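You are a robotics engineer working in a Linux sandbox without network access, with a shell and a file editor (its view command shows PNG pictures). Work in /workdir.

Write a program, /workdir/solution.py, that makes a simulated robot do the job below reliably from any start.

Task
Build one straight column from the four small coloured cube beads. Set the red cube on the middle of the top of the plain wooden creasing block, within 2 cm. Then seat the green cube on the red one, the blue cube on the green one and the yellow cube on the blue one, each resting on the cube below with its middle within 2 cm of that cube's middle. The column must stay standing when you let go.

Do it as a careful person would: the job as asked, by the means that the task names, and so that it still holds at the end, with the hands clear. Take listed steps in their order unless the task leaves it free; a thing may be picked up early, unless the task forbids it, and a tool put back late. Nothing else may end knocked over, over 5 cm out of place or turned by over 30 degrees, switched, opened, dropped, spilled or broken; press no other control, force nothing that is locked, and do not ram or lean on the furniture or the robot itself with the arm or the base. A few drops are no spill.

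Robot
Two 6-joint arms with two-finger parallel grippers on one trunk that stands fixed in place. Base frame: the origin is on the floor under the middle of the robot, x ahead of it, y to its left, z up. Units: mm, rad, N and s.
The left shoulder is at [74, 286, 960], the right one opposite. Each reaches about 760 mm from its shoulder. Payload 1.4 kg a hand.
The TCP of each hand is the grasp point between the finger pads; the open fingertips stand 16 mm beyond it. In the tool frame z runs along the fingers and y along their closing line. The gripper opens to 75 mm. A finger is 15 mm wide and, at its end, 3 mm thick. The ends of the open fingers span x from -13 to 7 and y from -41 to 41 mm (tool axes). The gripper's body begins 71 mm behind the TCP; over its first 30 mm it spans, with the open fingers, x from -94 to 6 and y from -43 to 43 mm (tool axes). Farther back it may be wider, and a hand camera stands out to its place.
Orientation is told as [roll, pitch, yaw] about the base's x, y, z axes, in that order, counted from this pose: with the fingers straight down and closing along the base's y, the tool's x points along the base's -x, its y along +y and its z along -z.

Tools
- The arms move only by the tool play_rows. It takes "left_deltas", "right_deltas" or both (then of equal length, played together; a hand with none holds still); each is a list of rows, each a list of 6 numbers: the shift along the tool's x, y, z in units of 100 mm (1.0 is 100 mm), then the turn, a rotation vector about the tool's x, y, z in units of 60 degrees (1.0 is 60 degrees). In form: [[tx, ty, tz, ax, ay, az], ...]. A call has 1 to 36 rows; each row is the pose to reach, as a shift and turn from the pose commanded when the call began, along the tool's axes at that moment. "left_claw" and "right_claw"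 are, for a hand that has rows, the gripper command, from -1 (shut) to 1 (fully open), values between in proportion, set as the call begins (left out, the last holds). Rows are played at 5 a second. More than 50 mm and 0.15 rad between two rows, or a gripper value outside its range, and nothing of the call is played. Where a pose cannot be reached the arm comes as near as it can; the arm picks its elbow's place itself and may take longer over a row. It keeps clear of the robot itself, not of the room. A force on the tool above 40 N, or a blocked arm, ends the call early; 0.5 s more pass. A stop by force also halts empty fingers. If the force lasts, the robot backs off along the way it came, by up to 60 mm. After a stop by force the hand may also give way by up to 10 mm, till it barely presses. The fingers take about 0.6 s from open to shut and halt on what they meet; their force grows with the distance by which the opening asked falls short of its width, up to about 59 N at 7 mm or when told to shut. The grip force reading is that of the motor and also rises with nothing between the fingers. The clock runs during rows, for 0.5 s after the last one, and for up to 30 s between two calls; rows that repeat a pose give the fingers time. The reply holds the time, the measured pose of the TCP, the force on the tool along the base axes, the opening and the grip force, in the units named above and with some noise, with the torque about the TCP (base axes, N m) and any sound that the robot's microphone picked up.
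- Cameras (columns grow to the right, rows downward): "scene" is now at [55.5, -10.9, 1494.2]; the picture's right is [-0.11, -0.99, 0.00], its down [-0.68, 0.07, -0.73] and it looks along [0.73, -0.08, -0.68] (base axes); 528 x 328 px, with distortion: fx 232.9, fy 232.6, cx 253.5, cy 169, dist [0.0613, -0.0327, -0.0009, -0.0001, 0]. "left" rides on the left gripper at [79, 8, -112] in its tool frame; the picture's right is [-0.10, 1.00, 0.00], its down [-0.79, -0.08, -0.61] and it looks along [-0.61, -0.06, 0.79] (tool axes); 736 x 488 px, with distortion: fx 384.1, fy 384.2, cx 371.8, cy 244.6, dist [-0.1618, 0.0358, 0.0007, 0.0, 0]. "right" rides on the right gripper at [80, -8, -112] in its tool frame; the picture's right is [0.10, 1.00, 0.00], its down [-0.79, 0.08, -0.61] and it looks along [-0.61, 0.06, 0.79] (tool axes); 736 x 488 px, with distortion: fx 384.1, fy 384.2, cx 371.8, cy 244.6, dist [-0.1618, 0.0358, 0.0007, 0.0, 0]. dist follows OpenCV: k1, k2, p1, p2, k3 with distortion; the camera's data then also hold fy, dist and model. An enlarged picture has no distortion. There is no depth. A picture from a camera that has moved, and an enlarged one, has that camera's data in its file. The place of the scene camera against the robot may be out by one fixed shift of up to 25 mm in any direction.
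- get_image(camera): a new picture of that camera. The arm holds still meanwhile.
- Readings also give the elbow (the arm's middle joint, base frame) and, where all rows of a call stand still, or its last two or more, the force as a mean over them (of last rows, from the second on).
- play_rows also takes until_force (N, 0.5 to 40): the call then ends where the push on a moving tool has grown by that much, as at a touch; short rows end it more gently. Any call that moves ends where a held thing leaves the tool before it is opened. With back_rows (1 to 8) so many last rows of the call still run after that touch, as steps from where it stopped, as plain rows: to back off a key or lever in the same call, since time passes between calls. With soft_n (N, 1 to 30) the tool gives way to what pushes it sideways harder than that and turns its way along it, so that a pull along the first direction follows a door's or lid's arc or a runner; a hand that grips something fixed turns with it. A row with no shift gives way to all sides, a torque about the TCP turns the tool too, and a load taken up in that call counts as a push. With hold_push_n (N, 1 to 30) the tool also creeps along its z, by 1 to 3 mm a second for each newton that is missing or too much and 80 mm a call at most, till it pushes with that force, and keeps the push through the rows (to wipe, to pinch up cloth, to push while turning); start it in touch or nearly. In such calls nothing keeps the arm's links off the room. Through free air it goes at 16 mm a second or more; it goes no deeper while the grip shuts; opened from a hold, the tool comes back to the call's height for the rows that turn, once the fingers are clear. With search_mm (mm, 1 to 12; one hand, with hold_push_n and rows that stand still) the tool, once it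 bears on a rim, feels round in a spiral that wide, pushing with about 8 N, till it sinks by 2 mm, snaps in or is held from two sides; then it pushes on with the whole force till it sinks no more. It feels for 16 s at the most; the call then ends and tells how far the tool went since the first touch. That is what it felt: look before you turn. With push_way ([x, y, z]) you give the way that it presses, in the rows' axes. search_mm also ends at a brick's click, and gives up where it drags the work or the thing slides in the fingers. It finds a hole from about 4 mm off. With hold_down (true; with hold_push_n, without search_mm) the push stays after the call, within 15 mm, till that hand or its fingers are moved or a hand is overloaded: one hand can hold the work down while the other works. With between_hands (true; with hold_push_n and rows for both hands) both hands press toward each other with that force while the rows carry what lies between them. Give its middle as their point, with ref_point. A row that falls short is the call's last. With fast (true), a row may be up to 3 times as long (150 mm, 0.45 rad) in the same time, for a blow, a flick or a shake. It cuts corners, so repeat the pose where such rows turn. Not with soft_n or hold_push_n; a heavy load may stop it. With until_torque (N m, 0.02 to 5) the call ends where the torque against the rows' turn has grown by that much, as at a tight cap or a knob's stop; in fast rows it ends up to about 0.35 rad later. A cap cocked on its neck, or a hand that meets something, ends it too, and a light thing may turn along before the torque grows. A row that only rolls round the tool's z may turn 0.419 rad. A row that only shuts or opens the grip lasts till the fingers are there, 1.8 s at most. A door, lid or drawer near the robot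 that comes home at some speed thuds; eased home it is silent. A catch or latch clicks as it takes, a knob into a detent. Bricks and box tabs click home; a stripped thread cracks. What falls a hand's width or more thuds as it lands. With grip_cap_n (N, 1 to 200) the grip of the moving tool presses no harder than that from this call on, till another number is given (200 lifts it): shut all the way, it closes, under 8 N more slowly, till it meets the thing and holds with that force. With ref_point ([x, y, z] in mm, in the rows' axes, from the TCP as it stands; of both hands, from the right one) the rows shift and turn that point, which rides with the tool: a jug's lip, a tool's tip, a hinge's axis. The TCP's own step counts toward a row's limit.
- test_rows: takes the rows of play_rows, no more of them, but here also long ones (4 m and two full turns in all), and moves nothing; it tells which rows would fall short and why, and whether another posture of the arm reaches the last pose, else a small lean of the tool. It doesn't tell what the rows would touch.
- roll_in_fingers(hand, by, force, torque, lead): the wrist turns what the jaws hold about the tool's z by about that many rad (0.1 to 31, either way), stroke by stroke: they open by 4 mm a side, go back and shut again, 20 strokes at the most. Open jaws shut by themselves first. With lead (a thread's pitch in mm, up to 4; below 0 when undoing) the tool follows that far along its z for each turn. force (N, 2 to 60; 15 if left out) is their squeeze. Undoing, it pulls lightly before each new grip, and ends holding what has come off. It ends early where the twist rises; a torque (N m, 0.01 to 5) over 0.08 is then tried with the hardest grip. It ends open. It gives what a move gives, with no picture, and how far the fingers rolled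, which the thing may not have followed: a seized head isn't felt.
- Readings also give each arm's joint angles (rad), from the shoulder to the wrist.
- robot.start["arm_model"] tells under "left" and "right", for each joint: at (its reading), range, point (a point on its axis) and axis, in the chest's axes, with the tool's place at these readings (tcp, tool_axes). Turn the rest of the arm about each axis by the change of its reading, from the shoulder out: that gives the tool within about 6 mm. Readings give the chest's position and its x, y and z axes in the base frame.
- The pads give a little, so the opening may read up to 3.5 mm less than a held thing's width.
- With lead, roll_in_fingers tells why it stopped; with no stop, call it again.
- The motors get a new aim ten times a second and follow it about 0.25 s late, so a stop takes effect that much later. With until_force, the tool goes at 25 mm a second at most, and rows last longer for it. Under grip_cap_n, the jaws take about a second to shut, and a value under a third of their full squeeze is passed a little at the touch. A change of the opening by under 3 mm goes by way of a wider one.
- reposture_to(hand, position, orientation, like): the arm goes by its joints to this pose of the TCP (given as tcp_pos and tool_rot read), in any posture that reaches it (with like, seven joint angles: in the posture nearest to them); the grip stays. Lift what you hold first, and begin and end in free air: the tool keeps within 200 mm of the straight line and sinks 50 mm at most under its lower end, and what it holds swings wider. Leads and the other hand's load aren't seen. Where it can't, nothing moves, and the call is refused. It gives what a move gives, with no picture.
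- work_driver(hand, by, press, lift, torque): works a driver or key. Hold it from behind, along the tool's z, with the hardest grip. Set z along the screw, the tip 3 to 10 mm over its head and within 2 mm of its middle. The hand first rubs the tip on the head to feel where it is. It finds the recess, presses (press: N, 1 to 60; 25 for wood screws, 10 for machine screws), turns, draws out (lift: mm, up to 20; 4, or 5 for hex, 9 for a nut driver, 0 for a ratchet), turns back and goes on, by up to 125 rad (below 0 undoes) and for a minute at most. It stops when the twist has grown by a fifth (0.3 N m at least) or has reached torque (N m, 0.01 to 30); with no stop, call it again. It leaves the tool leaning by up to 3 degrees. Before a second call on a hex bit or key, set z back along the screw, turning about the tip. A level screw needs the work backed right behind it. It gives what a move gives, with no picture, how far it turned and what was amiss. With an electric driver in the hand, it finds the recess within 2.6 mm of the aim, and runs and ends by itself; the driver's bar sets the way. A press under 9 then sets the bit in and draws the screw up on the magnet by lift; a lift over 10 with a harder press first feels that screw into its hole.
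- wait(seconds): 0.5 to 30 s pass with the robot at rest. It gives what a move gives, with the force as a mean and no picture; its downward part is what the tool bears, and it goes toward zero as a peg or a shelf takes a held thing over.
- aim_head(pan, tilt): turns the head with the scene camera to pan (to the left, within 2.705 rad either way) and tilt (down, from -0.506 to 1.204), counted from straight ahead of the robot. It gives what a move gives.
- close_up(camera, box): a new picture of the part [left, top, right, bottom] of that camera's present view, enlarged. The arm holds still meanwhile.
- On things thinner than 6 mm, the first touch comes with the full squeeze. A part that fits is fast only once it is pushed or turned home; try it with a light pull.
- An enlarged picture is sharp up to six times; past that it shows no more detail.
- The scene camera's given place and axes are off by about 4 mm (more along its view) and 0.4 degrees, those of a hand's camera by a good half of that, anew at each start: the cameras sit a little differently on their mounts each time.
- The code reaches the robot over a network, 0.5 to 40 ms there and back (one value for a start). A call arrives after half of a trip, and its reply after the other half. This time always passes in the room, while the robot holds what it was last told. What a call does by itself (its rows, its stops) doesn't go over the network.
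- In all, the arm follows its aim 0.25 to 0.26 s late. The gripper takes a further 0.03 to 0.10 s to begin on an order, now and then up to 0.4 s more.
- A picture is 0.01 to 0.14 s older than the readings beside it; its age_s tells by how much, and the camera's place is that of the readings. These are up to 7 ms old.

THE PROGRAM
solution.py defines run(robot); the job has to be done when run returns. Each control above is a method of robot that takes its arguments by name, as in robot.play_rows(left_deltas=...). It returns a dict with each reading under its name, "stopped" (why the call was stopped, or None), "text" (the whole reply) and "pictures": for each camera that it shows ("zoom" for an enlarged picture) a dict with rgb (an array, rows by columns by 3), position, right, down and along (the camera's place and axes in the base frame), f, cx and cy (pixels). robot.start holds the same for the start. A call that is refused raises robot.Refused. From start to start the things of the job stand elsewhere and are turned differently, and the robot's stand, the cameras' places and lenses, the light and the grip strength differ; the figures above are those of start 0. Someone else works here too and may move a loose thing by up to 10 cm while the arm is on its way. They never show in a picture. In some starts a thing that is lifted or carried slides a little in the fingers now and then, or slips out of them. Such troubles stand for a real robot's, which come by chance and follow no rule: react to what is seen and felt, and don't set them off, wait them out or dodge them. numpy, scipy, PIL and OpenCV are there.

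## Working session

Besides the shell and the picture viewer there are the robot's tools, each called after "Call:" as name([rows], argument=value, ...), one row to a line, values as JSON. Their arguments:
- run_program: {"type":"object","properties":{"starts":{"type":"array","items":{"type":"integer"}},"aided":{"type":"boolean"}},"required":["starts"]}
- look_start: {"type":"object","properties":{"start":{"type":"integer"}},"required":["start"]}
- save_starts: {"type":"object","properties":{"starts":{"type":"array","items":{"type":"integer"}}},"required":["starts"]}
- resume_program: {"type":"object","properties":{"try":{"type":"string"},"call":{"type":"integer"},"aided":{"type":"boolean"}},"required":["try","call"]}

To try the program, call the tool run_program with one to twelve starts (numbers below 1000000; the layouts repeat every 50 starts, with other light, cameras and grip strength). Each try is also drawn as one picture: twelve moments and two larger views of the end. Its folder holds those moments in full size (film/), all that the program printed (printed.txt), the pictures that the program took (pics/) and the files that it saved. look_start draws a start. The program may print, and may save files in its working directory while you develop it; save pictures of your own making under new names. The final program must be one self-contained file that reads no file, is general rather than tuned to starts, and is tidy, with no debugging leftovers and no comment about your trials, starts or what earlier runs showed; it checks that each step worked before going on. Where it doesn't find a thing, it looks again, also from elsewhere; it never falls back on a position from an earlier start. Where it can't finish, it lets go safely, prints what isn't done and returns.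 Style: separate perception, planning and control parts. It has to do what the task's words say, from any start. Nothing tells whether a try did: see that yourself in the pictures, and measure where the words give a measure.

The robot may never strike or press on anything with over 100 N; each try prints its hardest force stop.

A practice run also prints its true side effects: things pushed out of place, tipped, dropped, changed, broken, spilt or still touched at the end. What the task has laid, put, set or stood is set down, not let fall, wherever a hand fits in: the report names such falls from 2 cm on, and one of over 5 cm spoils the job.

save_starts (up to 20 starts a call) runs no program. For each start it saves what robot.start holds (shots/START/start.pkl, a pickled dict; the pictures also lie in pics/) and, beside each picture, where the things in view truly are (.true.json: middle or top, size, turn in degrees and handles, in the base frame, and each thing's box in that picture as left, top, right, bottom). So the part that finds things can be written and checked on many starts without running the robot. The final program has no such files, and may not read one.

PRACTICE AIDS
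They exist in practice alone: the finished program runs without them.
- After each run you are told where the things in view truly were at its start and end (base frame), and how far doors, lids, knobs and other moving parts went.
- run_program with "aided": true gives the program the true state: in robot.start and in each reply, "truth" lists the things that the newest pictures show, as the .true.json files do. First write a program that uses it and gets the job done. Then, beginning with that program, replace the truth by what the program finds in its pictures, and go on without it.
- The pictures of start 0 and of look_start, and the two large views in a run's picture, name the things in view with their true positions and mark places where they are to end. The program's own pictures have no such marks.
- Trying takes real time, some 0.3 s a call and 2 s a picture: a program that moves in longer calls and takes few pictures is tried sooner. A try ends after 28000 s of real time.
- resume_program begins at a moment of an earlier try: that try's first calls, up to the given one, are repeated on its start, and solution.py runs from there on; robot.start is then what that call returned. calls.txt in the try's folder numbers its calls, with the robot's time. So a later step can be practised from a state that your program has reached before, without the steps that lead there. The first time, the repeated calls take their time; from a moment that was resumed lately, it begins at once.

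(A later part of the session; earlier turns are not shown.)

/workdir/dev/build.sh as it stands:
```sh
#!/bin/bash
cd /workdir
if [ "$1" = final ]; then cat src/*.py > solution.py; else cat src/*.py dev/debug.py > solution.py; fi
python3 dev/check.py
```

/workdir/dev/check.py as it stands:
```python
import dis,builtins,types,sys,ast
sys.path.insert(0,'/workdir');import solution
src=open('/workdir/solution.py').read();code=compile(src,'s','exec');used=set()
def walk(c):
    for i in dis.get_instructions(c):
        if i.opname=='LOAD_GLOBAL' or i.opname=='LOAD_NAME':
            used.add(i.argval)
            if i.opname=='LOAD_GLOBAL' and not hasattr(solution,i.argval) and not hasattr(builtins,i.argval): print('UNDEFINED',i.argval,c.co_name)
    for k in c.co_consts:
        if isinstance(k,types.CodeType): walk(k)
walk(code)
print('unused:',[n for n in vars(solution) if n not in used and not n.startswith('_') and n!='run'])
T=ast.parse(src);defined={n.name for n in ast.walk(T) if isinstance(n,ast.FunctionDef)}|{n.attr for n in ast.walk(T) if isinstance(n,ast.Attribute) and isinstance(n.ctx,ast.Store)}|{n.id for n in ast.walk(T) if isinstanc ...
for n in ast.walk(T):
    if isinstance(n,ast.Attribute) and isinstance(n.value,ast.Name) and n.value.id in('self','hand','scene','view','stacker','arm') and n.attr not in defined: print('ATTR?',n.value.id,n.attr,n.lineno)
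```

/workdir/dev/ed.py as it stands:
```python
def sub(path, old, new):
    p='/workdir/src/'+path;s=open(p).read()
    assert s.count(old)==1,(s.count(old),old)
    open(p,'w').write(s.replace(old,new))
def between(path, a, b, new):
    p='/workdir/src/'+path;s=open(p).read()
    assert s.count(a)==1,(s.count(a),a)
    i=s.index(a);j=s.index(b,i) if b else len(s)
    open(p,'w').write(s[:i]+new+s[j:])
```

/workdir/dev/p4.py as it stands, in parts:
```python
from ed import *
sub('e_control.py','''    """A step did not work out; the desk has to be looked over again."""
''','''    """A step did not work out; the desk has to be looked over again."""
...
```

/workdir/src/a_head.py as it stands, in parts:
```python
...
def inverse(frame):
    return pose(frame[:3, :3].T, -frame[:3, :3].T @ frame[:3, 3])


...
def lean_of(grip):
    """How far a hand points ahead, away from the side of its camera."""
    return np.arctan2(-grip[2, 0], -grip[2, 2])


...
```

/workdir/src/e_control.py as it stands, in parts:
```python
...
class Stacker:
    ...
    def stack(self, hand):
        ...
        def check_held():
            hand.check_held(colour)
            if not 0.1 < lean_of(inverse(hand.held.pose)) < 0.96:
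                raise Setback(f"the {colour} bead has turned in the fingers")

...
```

```bash
cd /workdir && python3 dev/sum.py 017; grep -B32 "has turned in" runs/017_start0/trace.txt | cut -c1-190
```

```text
== 017_start0
   red d/r c1.4 r399 l24 sw-44 sk-0 off[-5, 15, 1] | pick 6 [ 0.3 -0.1 0.9] g11.7 | seat 5 [-0.5 0.5 0.6]->[-0.6 0.3 0.3] 
   green d/r c1.7 r659 l53 sw4 sk-0 off[-12, 8, 12] | pick 5 [-1. 0.1 -0.2] g11.4 | seat 5 [-0.2 -0.3 1. ]->[-0.4 0. 0.4] 
   blue d/r c1.2 r507 l24 sw6 sk-0 off[-8, 7, 3] | pick 7 [-1.7 0.3 -0. ] g11.4 | seat 9 [-0.2 -0.3 0.4]->[ 1.2 -0.2 -1.2] 
   yellow d/r c4.4 r676 l55 sw22 sk-23 off[-14, 5, 13] | pick 5 [-1. 0.3 -2.2] g11.5 | !Setback: the yellow bead has turned in the fingers. 
   yellow d/r c1.3 r509 l23 sw-36 sk0 off[-13, 14, 5] | pick 5 [-1. 0.4 0.7] g11.4 | seat 5 [ 0. -0.2 0.5]->[-0.1 -0.3 0.6] 
== 017_start22
   red d/r c1.3 r631 l47 sw-24 sk-0 off[-4, 13, 9] | pick 13 [1.3 0.1 2.3] g11.2 | seat 5 [-0.4 -1.4 0.5]->[ 0.1 -1.2 0.6] 
   green d/r c8.4 r695 l53 sw19 sk45 off[-8, 12, 5] | pick 5 [-0.2 0.1 -0.5] g16.0 | seat 11 [-0.1 0.3 -0. ]->[0.2 0.3 0. ] 
   blue d/r c0.7 r416 l22 sw-24 sk-0 off[-2, 10, -1] | pick 7 [-1. -0.3 -0.1] g11.8 | seat 6 [-0.1 0. 0.9]->[0.9 0.9 0.3] 
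   yellow d/r c5.9 r694 l54 sw17 sk-38 off[-8, 12, 5] | pick 4 [-0.3 1.3 0.8] g16.3 | seat 6 [0.7 0.2 0.8]->[-0.1 0.5 0.3] 
== 017_start7
   red d/r c0.9 r481 l21 sw3 sk-0 off[-3, 12, 3] | pick 6 [-0.3 -0. -0.4] g12.1 | seat 5 [-0.7 -0.9 1. ]->[-0.8 -0.9 1. ] 
   green d/r c1.3 r527 l20 sw43 sk0 off[-5, 10, 2] | pick 10 [-0.7 1.3 0.9] g11.4 | seat 8 [-0.5 -0. 1.2]->[-0.6 -0.1 1.6] 
   blue d/r c1.1 r476 l20 sw33 sk0 off[-6, 9, 0] | pick 9 [ 0.4 -0.2 0.6] g11.8 | seat 6 [-1.6 -0.3 0.9]->[-1.3 -0.3 0.9] 
   yellow d/r c2.8 r658 l50 sw25 sk-8 off[-6, 9, 5] | pick 5 [-0.5 1.4 -1.9] g11.4 | seat 5 [ 0.1 -0.7 0.9]->[-0.3 -0.2 0.2] 
plan yellow fetch right cost 5.3 radial 689 lean 53 swing -14 skew 30 ()
plan yellow direct right cost 5.8 radial 689 lean 53 swing -14 skew 30 ()
  right n25 at [ 717.6 -174.6  877.1] moved [ 379.1  224.  -107.8] lag [ 2.4 -1.1  7.1] lean 53 gap 29.3 F [-9. -2. -0.] hw [ 5 11  6  5] ld [ 5 11 -6 -5] sp 25 
  right n9 at [ 733.8 -170.   814.9] moved [ 16.2   4.6 -62.2] lag [-0.6 -1.3  6.9] lean 53 gap 29.3 F [-9. -3.  1.] hw [ 5 11  6  5] ld [ 3 11 -6 -5] sp 15 
    fit#87 yellow k0 sup 0.91 at [ 722.  -162.7  759.2] d [-14.4   5.4  11.6] tilt [-4.2  1. ] drot [-1.  -4.2 -0.5] f699
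    fit#88 yellow k0 sup 0.89 at [ 722.2 -162.7  759.2] d [ 0.2 -0.   0. ] tilt [-4.2  1.2] drot [-0.2  0.  -0.3] f1836
plan yellow direct right cost 4.4 radial 676 lean 55 swing 22 skew -23 (array([-14.2,   5.4,  13.2]),)
  right n14 at [ 720.2 -162.5  796.2] moved [-13.1   7.7 -18.2] lag [-2.  2. -8.] lean 55 gap 29.3 F [-4. -0. -1.] hw [ 5 11  6  5] ld [ -5 -11   6  -5] sp 35 
    fit#89 yellow k0 sup 0.89 at [ 723.9 -164.3  761.8] d [ 1.7 -1.7  2.6] tilt [-5.6  1.4] drot [-0.1 -1.4 -0.7] f2117
  > error [-0.5  1.6 37.2] rot [1.5 0.8 0. ]
  right n8 at [ 725.4 -163.2  780.8] moved [  5.9  -0.6 -14.9] lag [ 2.7  3.7 11.5] lean 57 gap 29.3 F [-0.  0.  2.] hw [ 5 12  6  5] ld [-5 12  6 -5] sp 37 
    fit#90 yellow k0 sup 0.90 at [ 722.3 -164.2  760.5] d [-1.6  0.1 -1.3] tilt [-5.6  1.4] drot [ 0.  -0.  -0.4] f2204
  > error [ 2.1 -3.5 22.6] rot [-0.1 -0.2  0.4]
  right n5 at [ 721.9 -161.4  766.5] moved [ -3.2   2.2 -13.9] lag [ 3.2  0.5 10.3] lean 56 gap 29.3 F [2. 0. 1.] hw [ 2 12  6  5] ld [ 2 12  6 -5] sp 40 
    fit#91 yellow k0 sup 0.92 at [ 720.  -160.1  760.6] d [-2.4  4.1  0.1] tilt [-5.5  1.3] drot [0.1 0.1 0.2] f2246
  > error [-0.8 -2.2  8. ] rot [-0.1  0.2  0.2]
  right n3 at [ 721.5 -160.8  763.8] moved [ 0.1  0.7 -2. ] lag [ 3.8 -0.7 12.3] lean 57 gap 29.3 F [ 1. -1.  1.] hw [ 4 12  6  5] ld [ 4 12  6 -5] sp 40 
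    fit#92 yellow k0 sup 0.92 at [ 719.5 -159.9  760.3] d [-0.4  0.2 -0.3] tilt [-5.5  1.3] drot [-0.   0.   0.2] f2262
  > error [-1.  -2.   5.8] rot [-0.3  0.1 -0.1]
  right n3 at [ 720.  -159.5  756.4] moved [-1.   2.  -6.9] lag [ 3.  -1.2  8.6] lean 56 gap 29.3 F [ 4. -1. -1.] hw [ 4 12  8  5] ld [ 4 12  8 -5] sp 40 
    fit#93 yellow k0 sup 0.93 at [ 719.6 -159.3  761. ] d [0.  0.6 0.7] tilt [-5.7  1.3] drot [ 0.  -0.2 -0.4] f2271
  > error [-1.   0.3 -2.2] rot [0.  0.5 0.4]
take
  right n7 at [ 720.1 -159.2  756.2] moved [0.2 0.5 0.4] lag [ 3.1 -1.   8.4] lean 56 gap 11.5 F [-4. -0.  2.] hw [ 4 12  8  5] ld [ 4 11  8 -3] sp 40 
  right n4 at [ 717.  -159.8  778.1] moved [-3.1 -0.6 21.9] lag [-0.  -1.5 -8.1] lean 55 gap 11.5 F [ 5.  0. -2.] hw [ 4 17  8  5] ld [  4 -17   8   5] sp 41 
taken 11.5
    fit#94 yellow k0 sup 0.95 at [ 716.5 -159.7  782.8] d [-0.1  0.  -0.2] tilt [-4.6  1.5] drot [-0.   0.2 -0. ] f2271
    fit#95 yellow k0 sup 0.90 at [ 716.5 -159.7  782.9] d [-0.  0. -0.] tilt [-4.5  1.6] drot [-0.1  0.2  0. ] f2251
  right n9 at [ 714.4 -159.7  839.3] moved [-2.4  0.3 61.5] lag [ -2.6  -1.4 -12.8] lean 55 gap 11.4 F [-1. -1. -2.] hw [ 4 17  3  5] ld [  4 -17  -3   5] sp 35 
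  right n19 at [ 482.4 -270.8  849.9] moved [-232.  -111.1   10.6] lag [ 2.4  0.8 -2.2] lean 52 gap 11.4 F [ 4.  0. -1.] hw [ 5 11  6  5] ld [ -5 -11   6  -5] sp 231 
  right n3 at [ 482.3 -270.9  849.9] moved [-0.1 -0.1  0. ] lag [ 2.3  0.7 -2.2] lean 52 gap 11.4 F [ 4.  0. -0.] hw [ 5 11  6  5] ld [ -5 -11   4  -5] sp 231 
    fit#96 yellow k0 sup 0.85 at [ 482.2 -271.1  853.4] d [-0.1 -0.1 -0.9] tilt [2.6 2.4] drot [-2.3  2.4 -0.3] f2251
Setback: the yellow bead has turned in the fingers.
```

View /workdir/runs/017_start22/film.png

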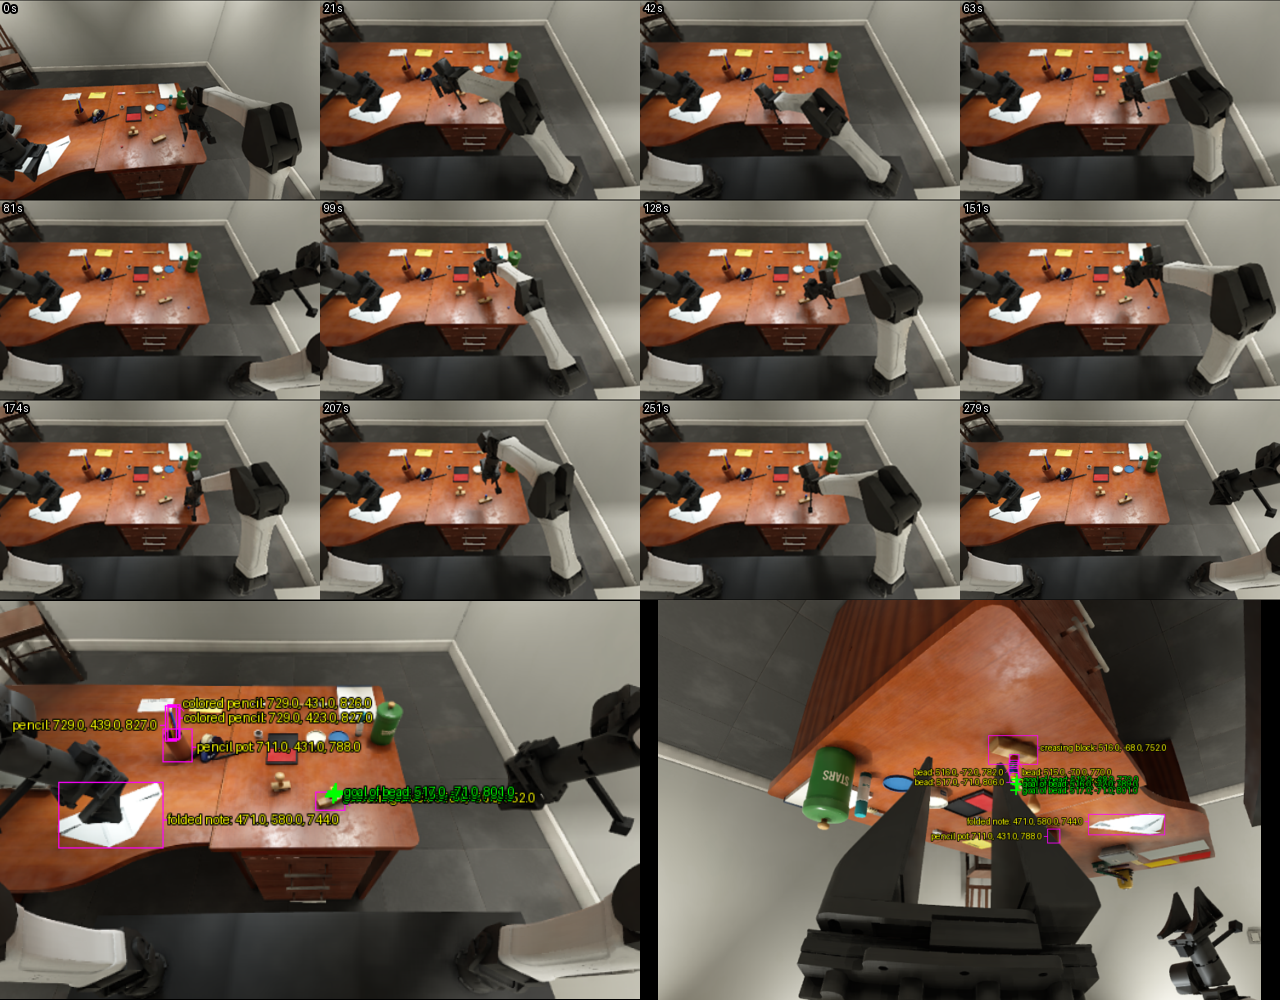

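```bash
cd /workdir && python3 - <<'E'
import sys;sys.path.insert(0,'dev')
from ed import *
sub('e_control.py','lean_of(inverse(hand.held.pose)) < 0.96','lean_of(inverse(hand.held.pose)) < 1.02')
E
dev/build.sh
```

```text
unused: ['time']
```

Call:
run_program(starts=[55,59,65,70,71,73,76,79,80,86])

```text
start 55: the program ran to its end; ended at 307 s after 331 calls; force stops 0; side effects: none; picture: runs/018_start55/film.png
truly, at the start (base frame, mm): bead middle [398.0, 48.0, 746.0], turned -162.0 degrees; creasing block middle [536.0, -160.0, 752.0], turned 124.0 degrees; bead middle [448.0, -88.0, 746.0], turned 140.0 degrees; bead middle [389.0, -211.0, 746.0], turned 95.0 degrees; bead middle [691.0, -292.0, 746.0], turned -66.0 degrees; rubber stamp middle [570.0, 0.0, 777.0], turned -82.0 degrees; ink pad middle [704.0, 90.0, 746.0], turned -90.0 degrees; sticker tin lid middle [795.0, -272.0, 868.0], turned -80.0 degrees; sticker tin middle [795.0, -272.0, 800.0], turned -80.0 degrees; top desk pedestal drawer middle [528.0, 0.0, 522.0], slid to 0.0 (shut 0.0, open 325.0)
truly, at the end (base frame, mm): bead middle [536.0, -164.0, 770.0], turned -147.0 degrees; creasing block middle [538.0, -162.0, 752.0], turned 124.0 degrees; bead middle [537.0, -164.0, 782.0], turned 124.0 degrees; bead middle [537.0, -164.0, 794.0], turned 124.0 degrees; bead middle [538.0, -164.0, 806.0], turned -56.0 degrees; folded note middle [471.0, 580.0, 744.0]; colored pencil middle [729.0, 423.0, 827.0], turned -91.0 degrees; colored pencil middle [729.0, 431.0, 826.0], turned -90.0 degrees; pencil middle [729.0, 439.0, 827.0], turned -89.0 degrees; pencil pot middle [711.0, 431.0, 788.0], turned -90.0 degrees
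truly, parts that move: top desk pedestal drawer slides from 0 (shut) to 325 (open) mm: 0 at the start, 0 to 0 on the way, 0 at the end; ink pad lid turns from 0 (shut) to 178 (open) degrees: 178 at the start, 178 to 178 on the way, 178 at the end; middle desk pedestal drawer slides from 0 (shut) to 325 (open) mm: 0 at the start, 0 to 0 on the way, 0 at the end
The column of four beads stands on the block.

start 59: the program ran to its end; ended at 251 s after 243 calls; force stops 0; side effects: none; picture: runs/018_start59/film.png
truly, at the start (base frame, mm): bead middle [470.0, 19.0, 746.0], turned -82.0 degrees; creasing block middle [502.0, -153.0, 752.0], turned -76.0 degrees; bead middle [474.0, 95.0, 746.0], turned -173.0 degrees; bead middle [322.0, -93.0, 746.0], turned -162.0 degrees; bead middle [640.0, -114.0, 746.0], turned -167.0 degrees; folded note middle [421.0, 580.0, 744.0]; rubber stamp middle [520.0, 70.0, 777.0], turned -82.0 degrees; sticker tin lid middle [745.0, -272.0, 868.0], turned -80.0 degrees; glue stick cap middle [765.0, -190.0, 822.0], turned -80.0 degrees; paste tub middle [720.0, -30.0, 755.0], turned -90.0 degrees; sticker tin middle [745.0, -272.0, 800.0], turned -80.0 degrees; paste tub lid middle [742.0, -115.0, 743.0], turned -90.0 degrees; ink pad middle [654.0, 90.0, 746.0], turned -90.0 degrees; glue stick middle [765.0, -190.0, 785.0], turned -80.0 degrees; pencil middle [679.0, 439.0, 827.0], turned -89.0 degrees; colored pencil middle [679.0, 423.0, 827.0], turned -91.0 degrees
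truly, at the end (base frame, mm): bead middle [509.0, -151.0, 770.0], turned -76.0 degrees; creasing block middle [502.0, -153.0, 752.0], turned -76.0 degrees; bead middle [508.0, -151.0, 782.0], turned 112.0 degrees; bead middle [508.0, -150.0, 794.0], turned -158.0 degrees; bead middle [507.0, -151.0, 806.0], turned -158.0 degrees; folded note middle [421.0, 580.0, 744.0]; colored pencil middle [679.0, 423.0, 827.0], turned -91.0 degrees; pencil middle [679.0, 439.0, 827.0], turned -89.0 degrees; colored pencil middle [679.0, 431.0, 826.0], turned -90.0 degrees; pencil pot middle [661.0, 431.0, 788.0], turned -90.0 degrees; eraser middle [663.0, 387.0, 749.0], turned -34.0 degrees; tape spool middle [683.0, 339.0, 784.0], turned -20.0 degrees; tape roll middle [679.0, 340.0, 783.0], turned -20.0 degrees; pen cap middle [646.0, 309.0, 745.0], turned -158.0 degrees; tape dispenser middle [682.0, 338.0, 768.0], turned -20.0 degrees; sticker tin lid middle [745.0, -272.0, 868.0], turned -80.0 degrees
truly, parts that move: ink pad lid turns from 0 (shut) to 178 (open) degrees: 178 at the start, 178 to 178 on the way, 178 at the end; top desk pedestal drawer slides from 0 (shut) to 325 (open) mm: 0 at the start, 0 to 0 on the way, 0 at the end
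The column of four beads stands on the block.

start 65: the program ran to its end; ended at 240 s after 229 calls; force stops 0; side effects: none; picture: runs/018_start65/film.png
truly, at the start (base frame, mm): bead middle [300.0, 143.0, 746.0], turned 3.0 degrees; creasing block middle [426.0, 31.0, 752.0], turned -135.0 degrees; bead middle [403.0, 173.0, 746.0], turned -50.0 degrees; bead middle [360.0, -165.0, 746.0], turned -24.0 degrees; bead middle [484.0, -40.0, 746.0], turned -78.0 degrees; rubber stamp middle [409.0, 120.0, 777.0], turned -82.0 degrees; ink pad middle [604.0, 90.0, 746.0], turned -90.0 degrees; pen cap middle [596.0, 309.0, 745.0], turned -158.0 degrees; black pen middle [618.0, 254.0, 745.0], turned -158.0 degrees; tape spool middle [633.0, 339.0, 784.0], turned -20.0 degrees; tape roll middle [629.0, 340.0, 783.0], turned -20.0 degrees; tape dispenser middle [632.0, 338.0, 768.0], turned -20.0 degrees; eraser middle [613.0, 387.0, 749.0], turned -34.0 degrees; colored pencil middle [629.0, 423.0, 827.0], turned -91.0 degrees; colored pencil middle [629.0, 431.0, 826.0], turned -90.0 degrees; pencil pot middle [611.0, 431.0, 788.0], turned -90.0 degrees
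truly, at the end (base frame, mm): bead middle [428.0, 28.0, 770.0], turned -45.0 degrees; creasing block middle [426.0, 31.0, 752.0], turned -135.0 degrees; bead middle [427.0, 28.0, 782.0], turned 8.0 degrees; bead middle [427.0, 28.0, 794.0], turned -83.0 degrees; bead middle [427.0, 29.0, 806.0], turned -83.0 degrees; folded note middle [371.0, 580.0, 744.0]; colored pencil middle [629.0, 423.0, 827.0], turned -91.0 degrees; colored pencil middle [629.0, 431.0, 826.0], turned -90.0 degrees; pencil middle [629.0, 439.0, 827.0], turned -89.0 degrees; pencil pot middle [611.0, 431.0, 788.0], turned -90.0 degrees; rubber stamp middle [409.0, 120.0, 777.0], turned -82.0 degrees; tape spool middle [633.0, 339.0, 784.0], turned -20.0 degrees; tape roll middle [629.0, 340.0, 783.0], turned -20.0 degrees; eraser middle [613.0, 387.0, 749.0], turned -34.0 degrees; pen cap middle [596.0, 309.0, 745.0], turned -158.0 degrees; tape dispenser middle [632.0, 338.0, 768.0], turned -20.0 degrees
truly, parts that move: top desk pedestal drawer slides from 0 (shut) to 325 (open) mm: 0 at the start, 0 to 0 on the way, 0 at the end; ink pad lid turns from 0 (shut) to 178 (open) degrees: 178 at the start, 178 to 178 on the way, 178 at the end
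The column of four beads stands on the block.

start 70: the program ran to its end; ended at 265 s after 267 calls; force stops 0; side effects: none; picture: runs/018_start70/film.png
truly, at the start (base frame, mm): bead middle [366.0, 146.0, 746.0], turned 78.0 degrees; creasing block middle [376.0, 5.0, 752.0], turned 35.0 degrees; bead middle [491.0, 34.0, 746.0], turned 85.0 degrees; bead middle [457.0, -91.0, 746.0], turned 13.0 degrees; bead middle [390.0, -75.0, 746.0], turned -65.0 degrees; rubber stamp middle [470.0, 103.0, 777.0], turned -82.0 degrees; ink pad middle [604.0, 140.0, 746.0], turned -90.0 degrees; black pen middle [618.0, 304.0, 745.0], turned -158.0 degrees; pen cap middle [596.0, 359.0, 745.0], turned -158.0 degrees; ink pad lid middle [679.0, 140.0, 743.0], turned to 178.0 degrees (shut 0.0, open 178.0)
truly, at the end (base frame, mm): bead middle [373.0, 8.0, 770.0], turned 35.0 degrees; creasing block middle [376.0, 5.0, 752.0], turned 35.0 degrees; bead middle [375.0, 9.0, 782.0], turned 34.0 degrees; bead middle [375.0, 9.0, 794.0], turned 30.0 degrees; bead middle [375.0, 8.0, 806.0], turned -60.0 degrees; colored pencil middle [629.0, 473.0, 827.0], turned -91.0 degrees; folded note middle [371.0, 630.0, 744.0]; colored pencil middle [629.0, 481.0, 826.0], turned -90.0 degrees; pencil middle [629.0, 489.0, 827.0], turned -89.0 degrees; pencil pot middle [611.0, 481.0, 788.0], turned -90.0 degrees; tape spool middle [633.0, 389.0, 784.0], turned -20.0 degrees; tape roll middle [629.0, 390.0, 783.0], turned -20.0 degrees; pen cap middle [596.0, 359.0, 745.0], turned -158.0 degrees; eraser middle [613.0, 437.0, 749.0], turned -34.0 degrees; tape dispenser middle [632.0, 388.0, 768.0], turned -20.0 degrees; black pen middle [618.0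, 304.0, 745.0], turned -158.0 degrees
truly, parts that move: ink pad lid turns from 0 (shut) to 178 (open) degrees: 178 at the start, 178 to 178 on the way, 178 at the end; top desk pedestal drawer slides from 0 (shut) to 325 (open) mm: 0 at the start, 0 to 0 on the way, 0 at the end
The column of four beads stands on the block.

start 71: the program ran to its end; ended at 268 s after 265 calls; force stops 0; side effects: none; picture: runs/018_start71/film.png
truly, at the start (base frame, mm): bead middle [342.0, 91.0, 746.0], turned 37.0 degrees; creasing block middle [418.0, -141.0, 752.0], turned -128.0 degrees; bead middle [509.0, 57.0, 746.0], turned -11.0 degrees; bead middle [511.0, -171.0, 746.0], turned -30.0 degrees; bead middle [608.0, -192.0, 746.0], turned 73.0 degrees; rubber stamp middle [552.0, 70.0, 777.0], turned -82.0 degrees; ink pad middle [654.0, 40.0, 746.0], turned -90.0 degrees; paste tub middle [720.0, -80.0, 755.0], turned -90.0 degrees; sticker tin lid middle [745.0, -322.0, 868.0], turned -80.0 degrees; glue stick cap middle [765.0, -240.0, 822.0], turned -80.0 degrees; paste tub lid middle [742.0, -165.0, 743.0], turned -90.0 degrees; sticker tin middle [745.0, -322.0, 800.0], turned -80.0 degrees; glue stick middle [765.0, -240.0, 785.0], turned -80.0 degrees; top desk pedestal drawer middle [478.0, -50.0, 522.0], slid to 0.0 (shut 0.0, open 325.0)
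truly, at the end (base frame, mm): bead middle [421.0, -143.0, 770.0], turned 52.0 degrees; creasing block middle [418.0, -141.0, 752.0], turned -128.0 degrees; bead middle [421.0, -144.0, 782.0], turned 52.0 degrees; bead middle [422.0, -144.0, 794.0], turned -37.0 degrees; bead middle [421.0, -143.0, 806.0], turned 142.0 degrees; folded note middle [421.0, 530.0, 744.0]; pencil middle [679.0, 389.0, 827.0], turned -89.0 degrees; colored pencil middle [679.0, 373.0, 827.0], turned -91.0 degrees; colored pencil middle [679.0, 381.0, 826.0], turned -90.0 degrees; pencil pot middle [661.0, 381.0, 788.0], turned -90.0 degrees; eraser middle [663.0, 337.0, 749.0], turned -34.0 degrees; tape spool middle [683.0, 289.0, 784.0], turned -20.0 degrees; tape roll middle [679.0, 290.0, 783.0], turned -20.0 degrees; pen cap middle [646.0, 259.0, 745.0], turned -158.0 degrees; sticker tin lid middle [745.0, -322.0, 868.0], turned -80.0 degrees; tape dispenser middle [682.0, 288.0, 768.0], turned -20.0 degrees
truly, parts that move: top desk pedestal drawer slides from 0 (shut) to 325 (open) mm: 0 at the start, 0 to 0 on the way, 0 at the end; ink pad lid turns from 0 (shut) to 178 (open) degrees: 178 at the start, 178 to 178 on the way, 178 at the end
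The column of four beads stands on the block.

start 73: the program ran to its end; ended at 292 s after 278 calls; force stops 0; side effects: none; picture: runs/018_start73/film.png
truly, at the start (base frame, mm): bead middle [401.0, 150.0, 746.0], turned -178.0 degrees; creasing block middle [420.0, -24.0, 752.0], turned -39.0 degrees; bead middle [616.0, 10.0, 746.0], turned 106.0 degrees; bead middle [409.0, 52.0, 746.0], turned -62.0 degrees; bead middle [538.0, -80.0, 746.0], turned 85.0 degrees; rubber stamp middle [520.0, 213.0, 777.0], turned -82.0 degrees; pen cap middle [646.0, 309.0, 745.0], turned -158.0 degrees; ink pad middle [654.0, 90.0, 746.0], turned -90.0 degrees; black pen middle [668.0, 254.0, 745.0], turned -158.0 degrees; tape spool middle [683.0, 339.0, 784.0], turned -20.0 degrees; tape roll middle [679.0, 340.0, 783.0], turned -20.0 degrees; tape dispenser middle [682.0, 338.0, 768.0], turned -20.0 degrees; colored pencil middle [679.0, 423.0, 827.0], turned -91.0 degrees; eraser middle [663.0, 387.0, 749.0], turned -34.0 degrees; colored pencil middle [679.0, 431.0, 826.0], turned -90.0 degrees; pencil pot middle [661.0, 431.0, 788.0], turned -90.0 degrees
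truly, at the end (base frame, mm): bead middle [423.0, -20.0, 770.0], turned 141.0 degrees; creasing block middle [420.0, -24.0, 752.0], turned -39.0 degrees; bead middle [424.0, -19.0, 782.0], turned 142.0 degrees; bead middle [424.0, -19.0, 794.0], turned -36.0 degrees; bead middle [425.0, -19.0, 806.0], turned 144.0 degrees; folded note middle [421.0, 580.0, 744.0]; rubber stamp middle [520.0, 213.0, 777.0], turned -82.0 degrees; colored pencil middle [679.0, 423.0, 827.0], turned -91.0 degrees; colored pencil middle [679.0, 431.0, 826.0], turned -90.0 degrees; pencil middle [679.0, 439.0, 827.0], turned -89.0 degrees; pencil pot middle [661.0, 431.0, 788.0], turned -90.0 degrees; eraser middle [663.0, 387.0, 749.0], turned -34.0 degrees; tape spool middle [683.0, 339.0, 784.0], turned -20.0 degrees; tape roll middle [679.0, 340.0, 783.0], turned -20.0 degrees; pen cap middle [646.0, 309.0, 745.0], turned -158.0 degrees; tape dispenser middle [682.0, 338.0, 768.0], turned -20.0 degrees
truly, parts that move: ink pad lid turns from 0 (shut) to 178 (open) degrees: 178 at the start, 178 to 178 on the way, 178 at the end; top desk pedestal drawer slides from 0 (shut) to 325 (open) mm: 0 at the start, 0 to 0 on the way, 0 at the end
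The column of four beads stands on the block.

start 76: the program ran to its end; ended at 960 s after 778 calls; force stops 0; side effects: none; picture: runs/018_start76/film.png
truly, at the start (base frame, mm): bead middle [394.0, 250.0, 746.0], turned 71.0 degrees; creasing block middle [469.0, 67.0, 752.0], turned 12.0 degrees; bead middle [616.0, 15.0, 746.0], turned -11.0 degrees; bead middle [344.0, -18.0, 746.0], turned 8.0 degrees; bead middle [435.0, -9.0, 746.0], turned 171.0 degrees; rubber stamp middle [520.0, 225.0, 777.0], turned -82.0 degrees
truly, at the end (base frame, mm): bead middle [469.0, 70.0, 770.0], turned 94.0 degrees; creasing block middle [469.0, 67.0, 752.0], turned 12.0 degrees; bead middle [469.0, 66.0, 782.0], turned 4.0 degrees; bead middle [470.0, 68.0, 794.0], turned -159.0 degrees; bead middle [470.0, 68.0, 806.0], turned -156.0 degrees; rubber stamp middle [520.0, 225.0, 777.0], turned -82.0 degrees; folded note middle [421.0, 630.0, 744.0]; colored pencil middle [679.0, 473.0, 827.0], turned -91.0 degrees; colored pencil middle [679.0, 481.0, 826.0], turned -90.0 degrees; pencil middle [679.0, 489.0, 827.0], turned -89.0 degrees; pencil pot middle [661.0, 481.0, 788.0], turned -90.0 degrees; pen cap middle [646.0, 359.0, 745.0], turned -158.0 degrees; tape spool middle [683.0, 389.0, 784.0], turned -20.0 degrees; tape roll middle [679.0, 390.0, 783.0], turned -20.0 degrees; eraser middle [663.0, 437.0, 749.0], turned -34.0 degrees; tape dispenser middle [682.0, 388.0, 768.0], turned -20.0 degrees
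truly, parts that move: top desk pedestal drawer slides from 0 (shut) to 325 (open) mm: 0 at the start, 0 to 0 on the way, 0 at the end; ink pad lid turns from 0 (shut) to 178 (open) degrees: 178 at the start, 178 to 178 on the way, 178 at the end; middle desk pedestal drawer slides from 0 (shut) to 325 (open) mm: 0 at the start, 0 to 0 on the way, 0 at the end
Setback: nothing yellow of the right shape is where it was seen.
Setback: nothing yellow of the right shape is where it was seen.
Setback: nothing yellow of the right shape is where it was seen.
Setback: nothing yellow of the right shape is where it was seen.
Setback: nothing yellow of the right shape is where it was seen.
Setback: nothing yellow of the right shape is where it was seen.
Setback: nothing yellow of the right shape is where it was seen.
Setback: nothing yellow of the right shape is where it was seen.
Setback: nothing yellow of the right shape is where it was seen.
Setback: nothing yellow of the right shape is where it was seen.
Setback: nothing yellow of the right shape is where it was seen.
Setback: nothing yellow of the right shape is where it was seen.
Setback: nothing yellow of the right shape is where it was seen.
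The column of four beads stands on the block.

start 79: the program ran to its end; ended at 248 s after 243 calls; force stops 0; side effects: none; picture: runs/018_start79/film.png
truly, at the start (base frame, mm): bead middle [474.0, 122.0, 746.0], turned 58.0 degrees; creasing block middle [430.0, 48.0, 752.0], turned -45.0 degrees; bead middle [506.0, 136.0, 746.0], turned 176.0 degrees; bead middle [475.0, -157.0, 746.0], turned 112.0 degrees; bead middle [563.0, 46.0, 746.0], turned 72.0 degrees; folded note middle [471.0, 530.0, 744.0]
truly, at the end (base frame, mm): bead middle [434.0, 52.0, 770.0], turned 46.0 degrees; creasing block middle [430.0, 48.0, 752.0], turned -45.0 degrees; bead middle [433.0, 52.0, 782.0], turned 136.0 degrees; bead middle [433.0, 51.0, 794.0], turned 137.0 degrees; bead middle [433.0, 52.0, 806.0], turned 46.0 degrees; folded note middle [471.0, 530.0, 744.0]; rubber stamp middle [570.0, 170.0, 777.0], turned -82.0 degrees; pencil middle [729.0, 389.0, 827.0], turned -89.0 degrees; colored pencil middle [729.0, 373.0, 827.0], turned -91.0 degrees; colored pencil middle [729.0, 381.0, 826.0], turned -90.0 degrees; pencil pot middle [711.0, 381.0, 788.0], turned -90.0 degrees
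truly, parts that move: ink pad lid turns from 0 (shut) to 178 (open) degrees: 178 at the start, 178 to 178 on the way, 178 at the end; top desk pedestal drawer slides from 0 (shut) to 325 (open) mm: 0 at the start, 0 to 0 on the way, 0 at the end
The column of four beads stands on the block.

start 80: the program ran to its end; ended at 798 s after 620 calls; force stops 0; side effects: none; picture: runs/018_start80/film.png
truly, at the start (base frame, mm): bead middle [472.0, -33.0, 746.0], turned -175.0 degrees; creasing block middle [332.0, -86.0, 752.0], turned -149.0 degrees; bead middle [512.0, -86.0, 746.0], turned 152.0 degrees; bead middle [273.0, -283.0, 746.0], turned -41.0 degrees; bead middle [547.0, -261.0, 746.0], turned -17.0 degrees; folded note middle [371.0, 580.0, 744.0]; colored pencil middle [629.0, 423.0, 827.0], turned -91.0 degrees; colored pencil middle [629.0, 431.0, 826.0], turned -90.0 degrees; pencil middle [629.0, 439.0, 827.0], turned -89.0 degrees; pencil pot middle [611.0, 431.0, 788.0], turned -90.0 degrees; eraser middle [613.0, 387.0, 749.0], turned -34.0 degrees; tape spool middle [633.0, 339.0, 784.0], turned -20.0 degrees; tape roll middle [629.0, 340.0, 783.0], turned -20.0 degrees; pen cap middle [596.0, 309.0, 745.0], turned -158.0 degrees; tape dispenser middle [632.0, 338.0, 768.0], turned -20.0 degrees; black pen middle [618.0, 254.0, 745.0], turned -158.0 degrees
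truly, at the end (base frame, mm): bead middle [334.0, -89.0, 770.0], turned 120.0 degrees; creasing block middle [332.0, -86.0, 752.0], turned -149.0 degrees; bead middle [334.0, -89.0, 782.0], turned 120.0 degrees; bead middle [273.0, -283.0, 746.0], turned -41.0 degrees; bead middle [547.0, -261.0, 746.0], turned -17.0 degrees; folded note middle [371.0, 580.0, 744.0]; colored pencil middle [629.0, 423.0, 827.0], turned -91.0 degrees; colored pencil middle [629.0, 431.0, 826.0], turned -90.0 degrees; pencil middle [629.0, 439.0, 827.0], turned -89.0 degrees; pencil pot middle [611.0, 431.0, 788.0], turned -90.0 degrees; tape spool middle [633.0, 339.0, 784.0], turned -20.0 degrees; tape roll middle [629.0, 340.0, 783.0], turned -20.0 degrees; eraser middle [613.0, 387.0, 749.0], turned -34.0 degrees; pen cap middle [596.0, 309.0, 745.0], turned -158.0 degrees; tape dispenser middle [632.0, 338.0, 768.0], turned -20.0 degrees; black pen middle [618.0, 254.0, 745.0], turned -158.0 degrees
truly, parts that move: ink pad lid turns from 0 (shut) to 178 (open) degrees: 178 at the start, 178 to 178 on the way, 178 at the end; top desk pedestal drawer slides from 0 (shut) to 325 (open) mm: 0 at the start, 0 to 0 on the way, 0 at the end
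Setback: the right arm fell short of its goal.
Setback: the right arm fell short of its goal.
Setback: the right arm fell short of its goal.
Setback: the right arm fell short of its goal.
Setback: the right arm fell short of its goal.
Setback: the right arm fell short of its goal.
Setback: the right arm fell short of its goal.
Setback: the right arm fell short of its goal.
Setback: the right arm fell short of its goal.
Setback: the right arm fell short of its goal.
Setback: the right arm fell short of its goal.
Setback: the right arm fell short of its goal.
Setback: the right arm fell short of its goal.
Setback: the right arm fell short of its goal.
Setback: the right arm fell short of its goal.
Setback: the right arm fell short of its goal.
Setback: the right arm fell short of its goal.
Setback: the right arm fell short of its goal.
Setback: the right arm fell short of its goal.
Setback: the right arm fell short of its goal.
Setback: the right arm fell short of its goal.
Setback: the right arm fell short of its goal.
Not done: the column lacks blue, yellow

start 86: the program ran to its end; ended at 294 s after 286 calls; force stops 0; side effects: none; picture: runs/018_start86/film.png
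truly, at the start (base frame, mm): bead middle [336.0, 48.0, 746.0], turned 87.0 degrees; creasing block middle [354.0, 185.0, 752.0], turned -163.0 degrees; bead middle [347.0, -180.0, 746.0], turned 168.0 degrees; rubber stamp middle [470.0, 196.0, 777.0], turned -82.0 degrees; ink pad middle [604.0, 90.0, 746.0], turned -90.0 degrees; pen cap middle [596.0, 309.0, 745.0], turned -158.0 degrees; black pen middle [618.0, 254.0, 745.0], turned -158.0 degrees; tape spool middle [633.0, 339.0, 784.0], turned -20.0 degrees; tape roll middle [629.0, 340.0, 783.0], turned -20.0 degrees; tape dispenser middle [632.0, 338.0, 768.0], turned -20.0 degrees; eraser middle [613.0, 387.0, 749.0], turned -34.0 degrees; colored pencil middle [629.0, 423.0, 827.0], turned -91.0 degrees; colored pencil middle [629.0, 431.0, 826.0], turned -90.0 degrees; pencil pot middle [611.0, 431.0, 788.0], turned -90.0 degrees; ink pad lid middle [679.0, 90.0, 743.0], turned to 178.0 degrees (shut 0.0, open 178.0); pencil middle [629.0, 439.0, 827.0], turned -89.0 degrees
truly, at the end (base frame, mm): bead middle [357.0, 182.0, 770.0], turned 107.0 degrees; creasing block middle [354.0, 185.0, 752.0], turned -163.0 degrees; bead middle [357.0, 182.0, 782.0], turned 16.0 degrees; bead middle [357.0, 182.0, 794.0], turned -149.0 degrees; bead middle [357.0, 181.0, 806.0], turned -59.0 degrees; folded note middle [371.0, 580.0, 744.0]; rubber stamp middle [470.0, 196.0, 777.0], turned -82.0 degrees; colored pencil middle [629.0, 423.0, 827.0], turned -91.0 degrees; colored pencil middle [629.0, 431.0, 826.0], turned -90.0 degrees; pencil middle [629.0, 439.0, 827.0], turned -89.0 degrees; pencil pot middle [611.0, 431.0, 788.0], turned -90.0 degrees; tape spool middle [633.0, 339.0, 784.0], turned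 -20.0 degrees; tape roll middle [629.0, 340.0, 783.0], turned -20.0 degrees; eraser middle [613.0, 387.0, 749.0], turned -34.0 degrees; pen cap middle [596.0, 309.0, 745.0], turned -158.0 degrees; tape dispenser middle [632.0, 338.0, 768.0], turned -20.0 degrees
truly, parts that move: ink pad lid turns from 0 (shut) to 178 (open) degrees: 178 at the start, 178 to 178 on the way, 178 at the end; top desk pedestal drawer slides from 0 (shut) to 325 (open) mm: 0 at the start, 0 to 0 on the way, 0 at the end; middle desk pedestal drawer slides from 0 (shut) to 325 (open) mm: 0 at the start, 0 to 0 on the way, 0 at the end
The column of four beads stands on the block.
```

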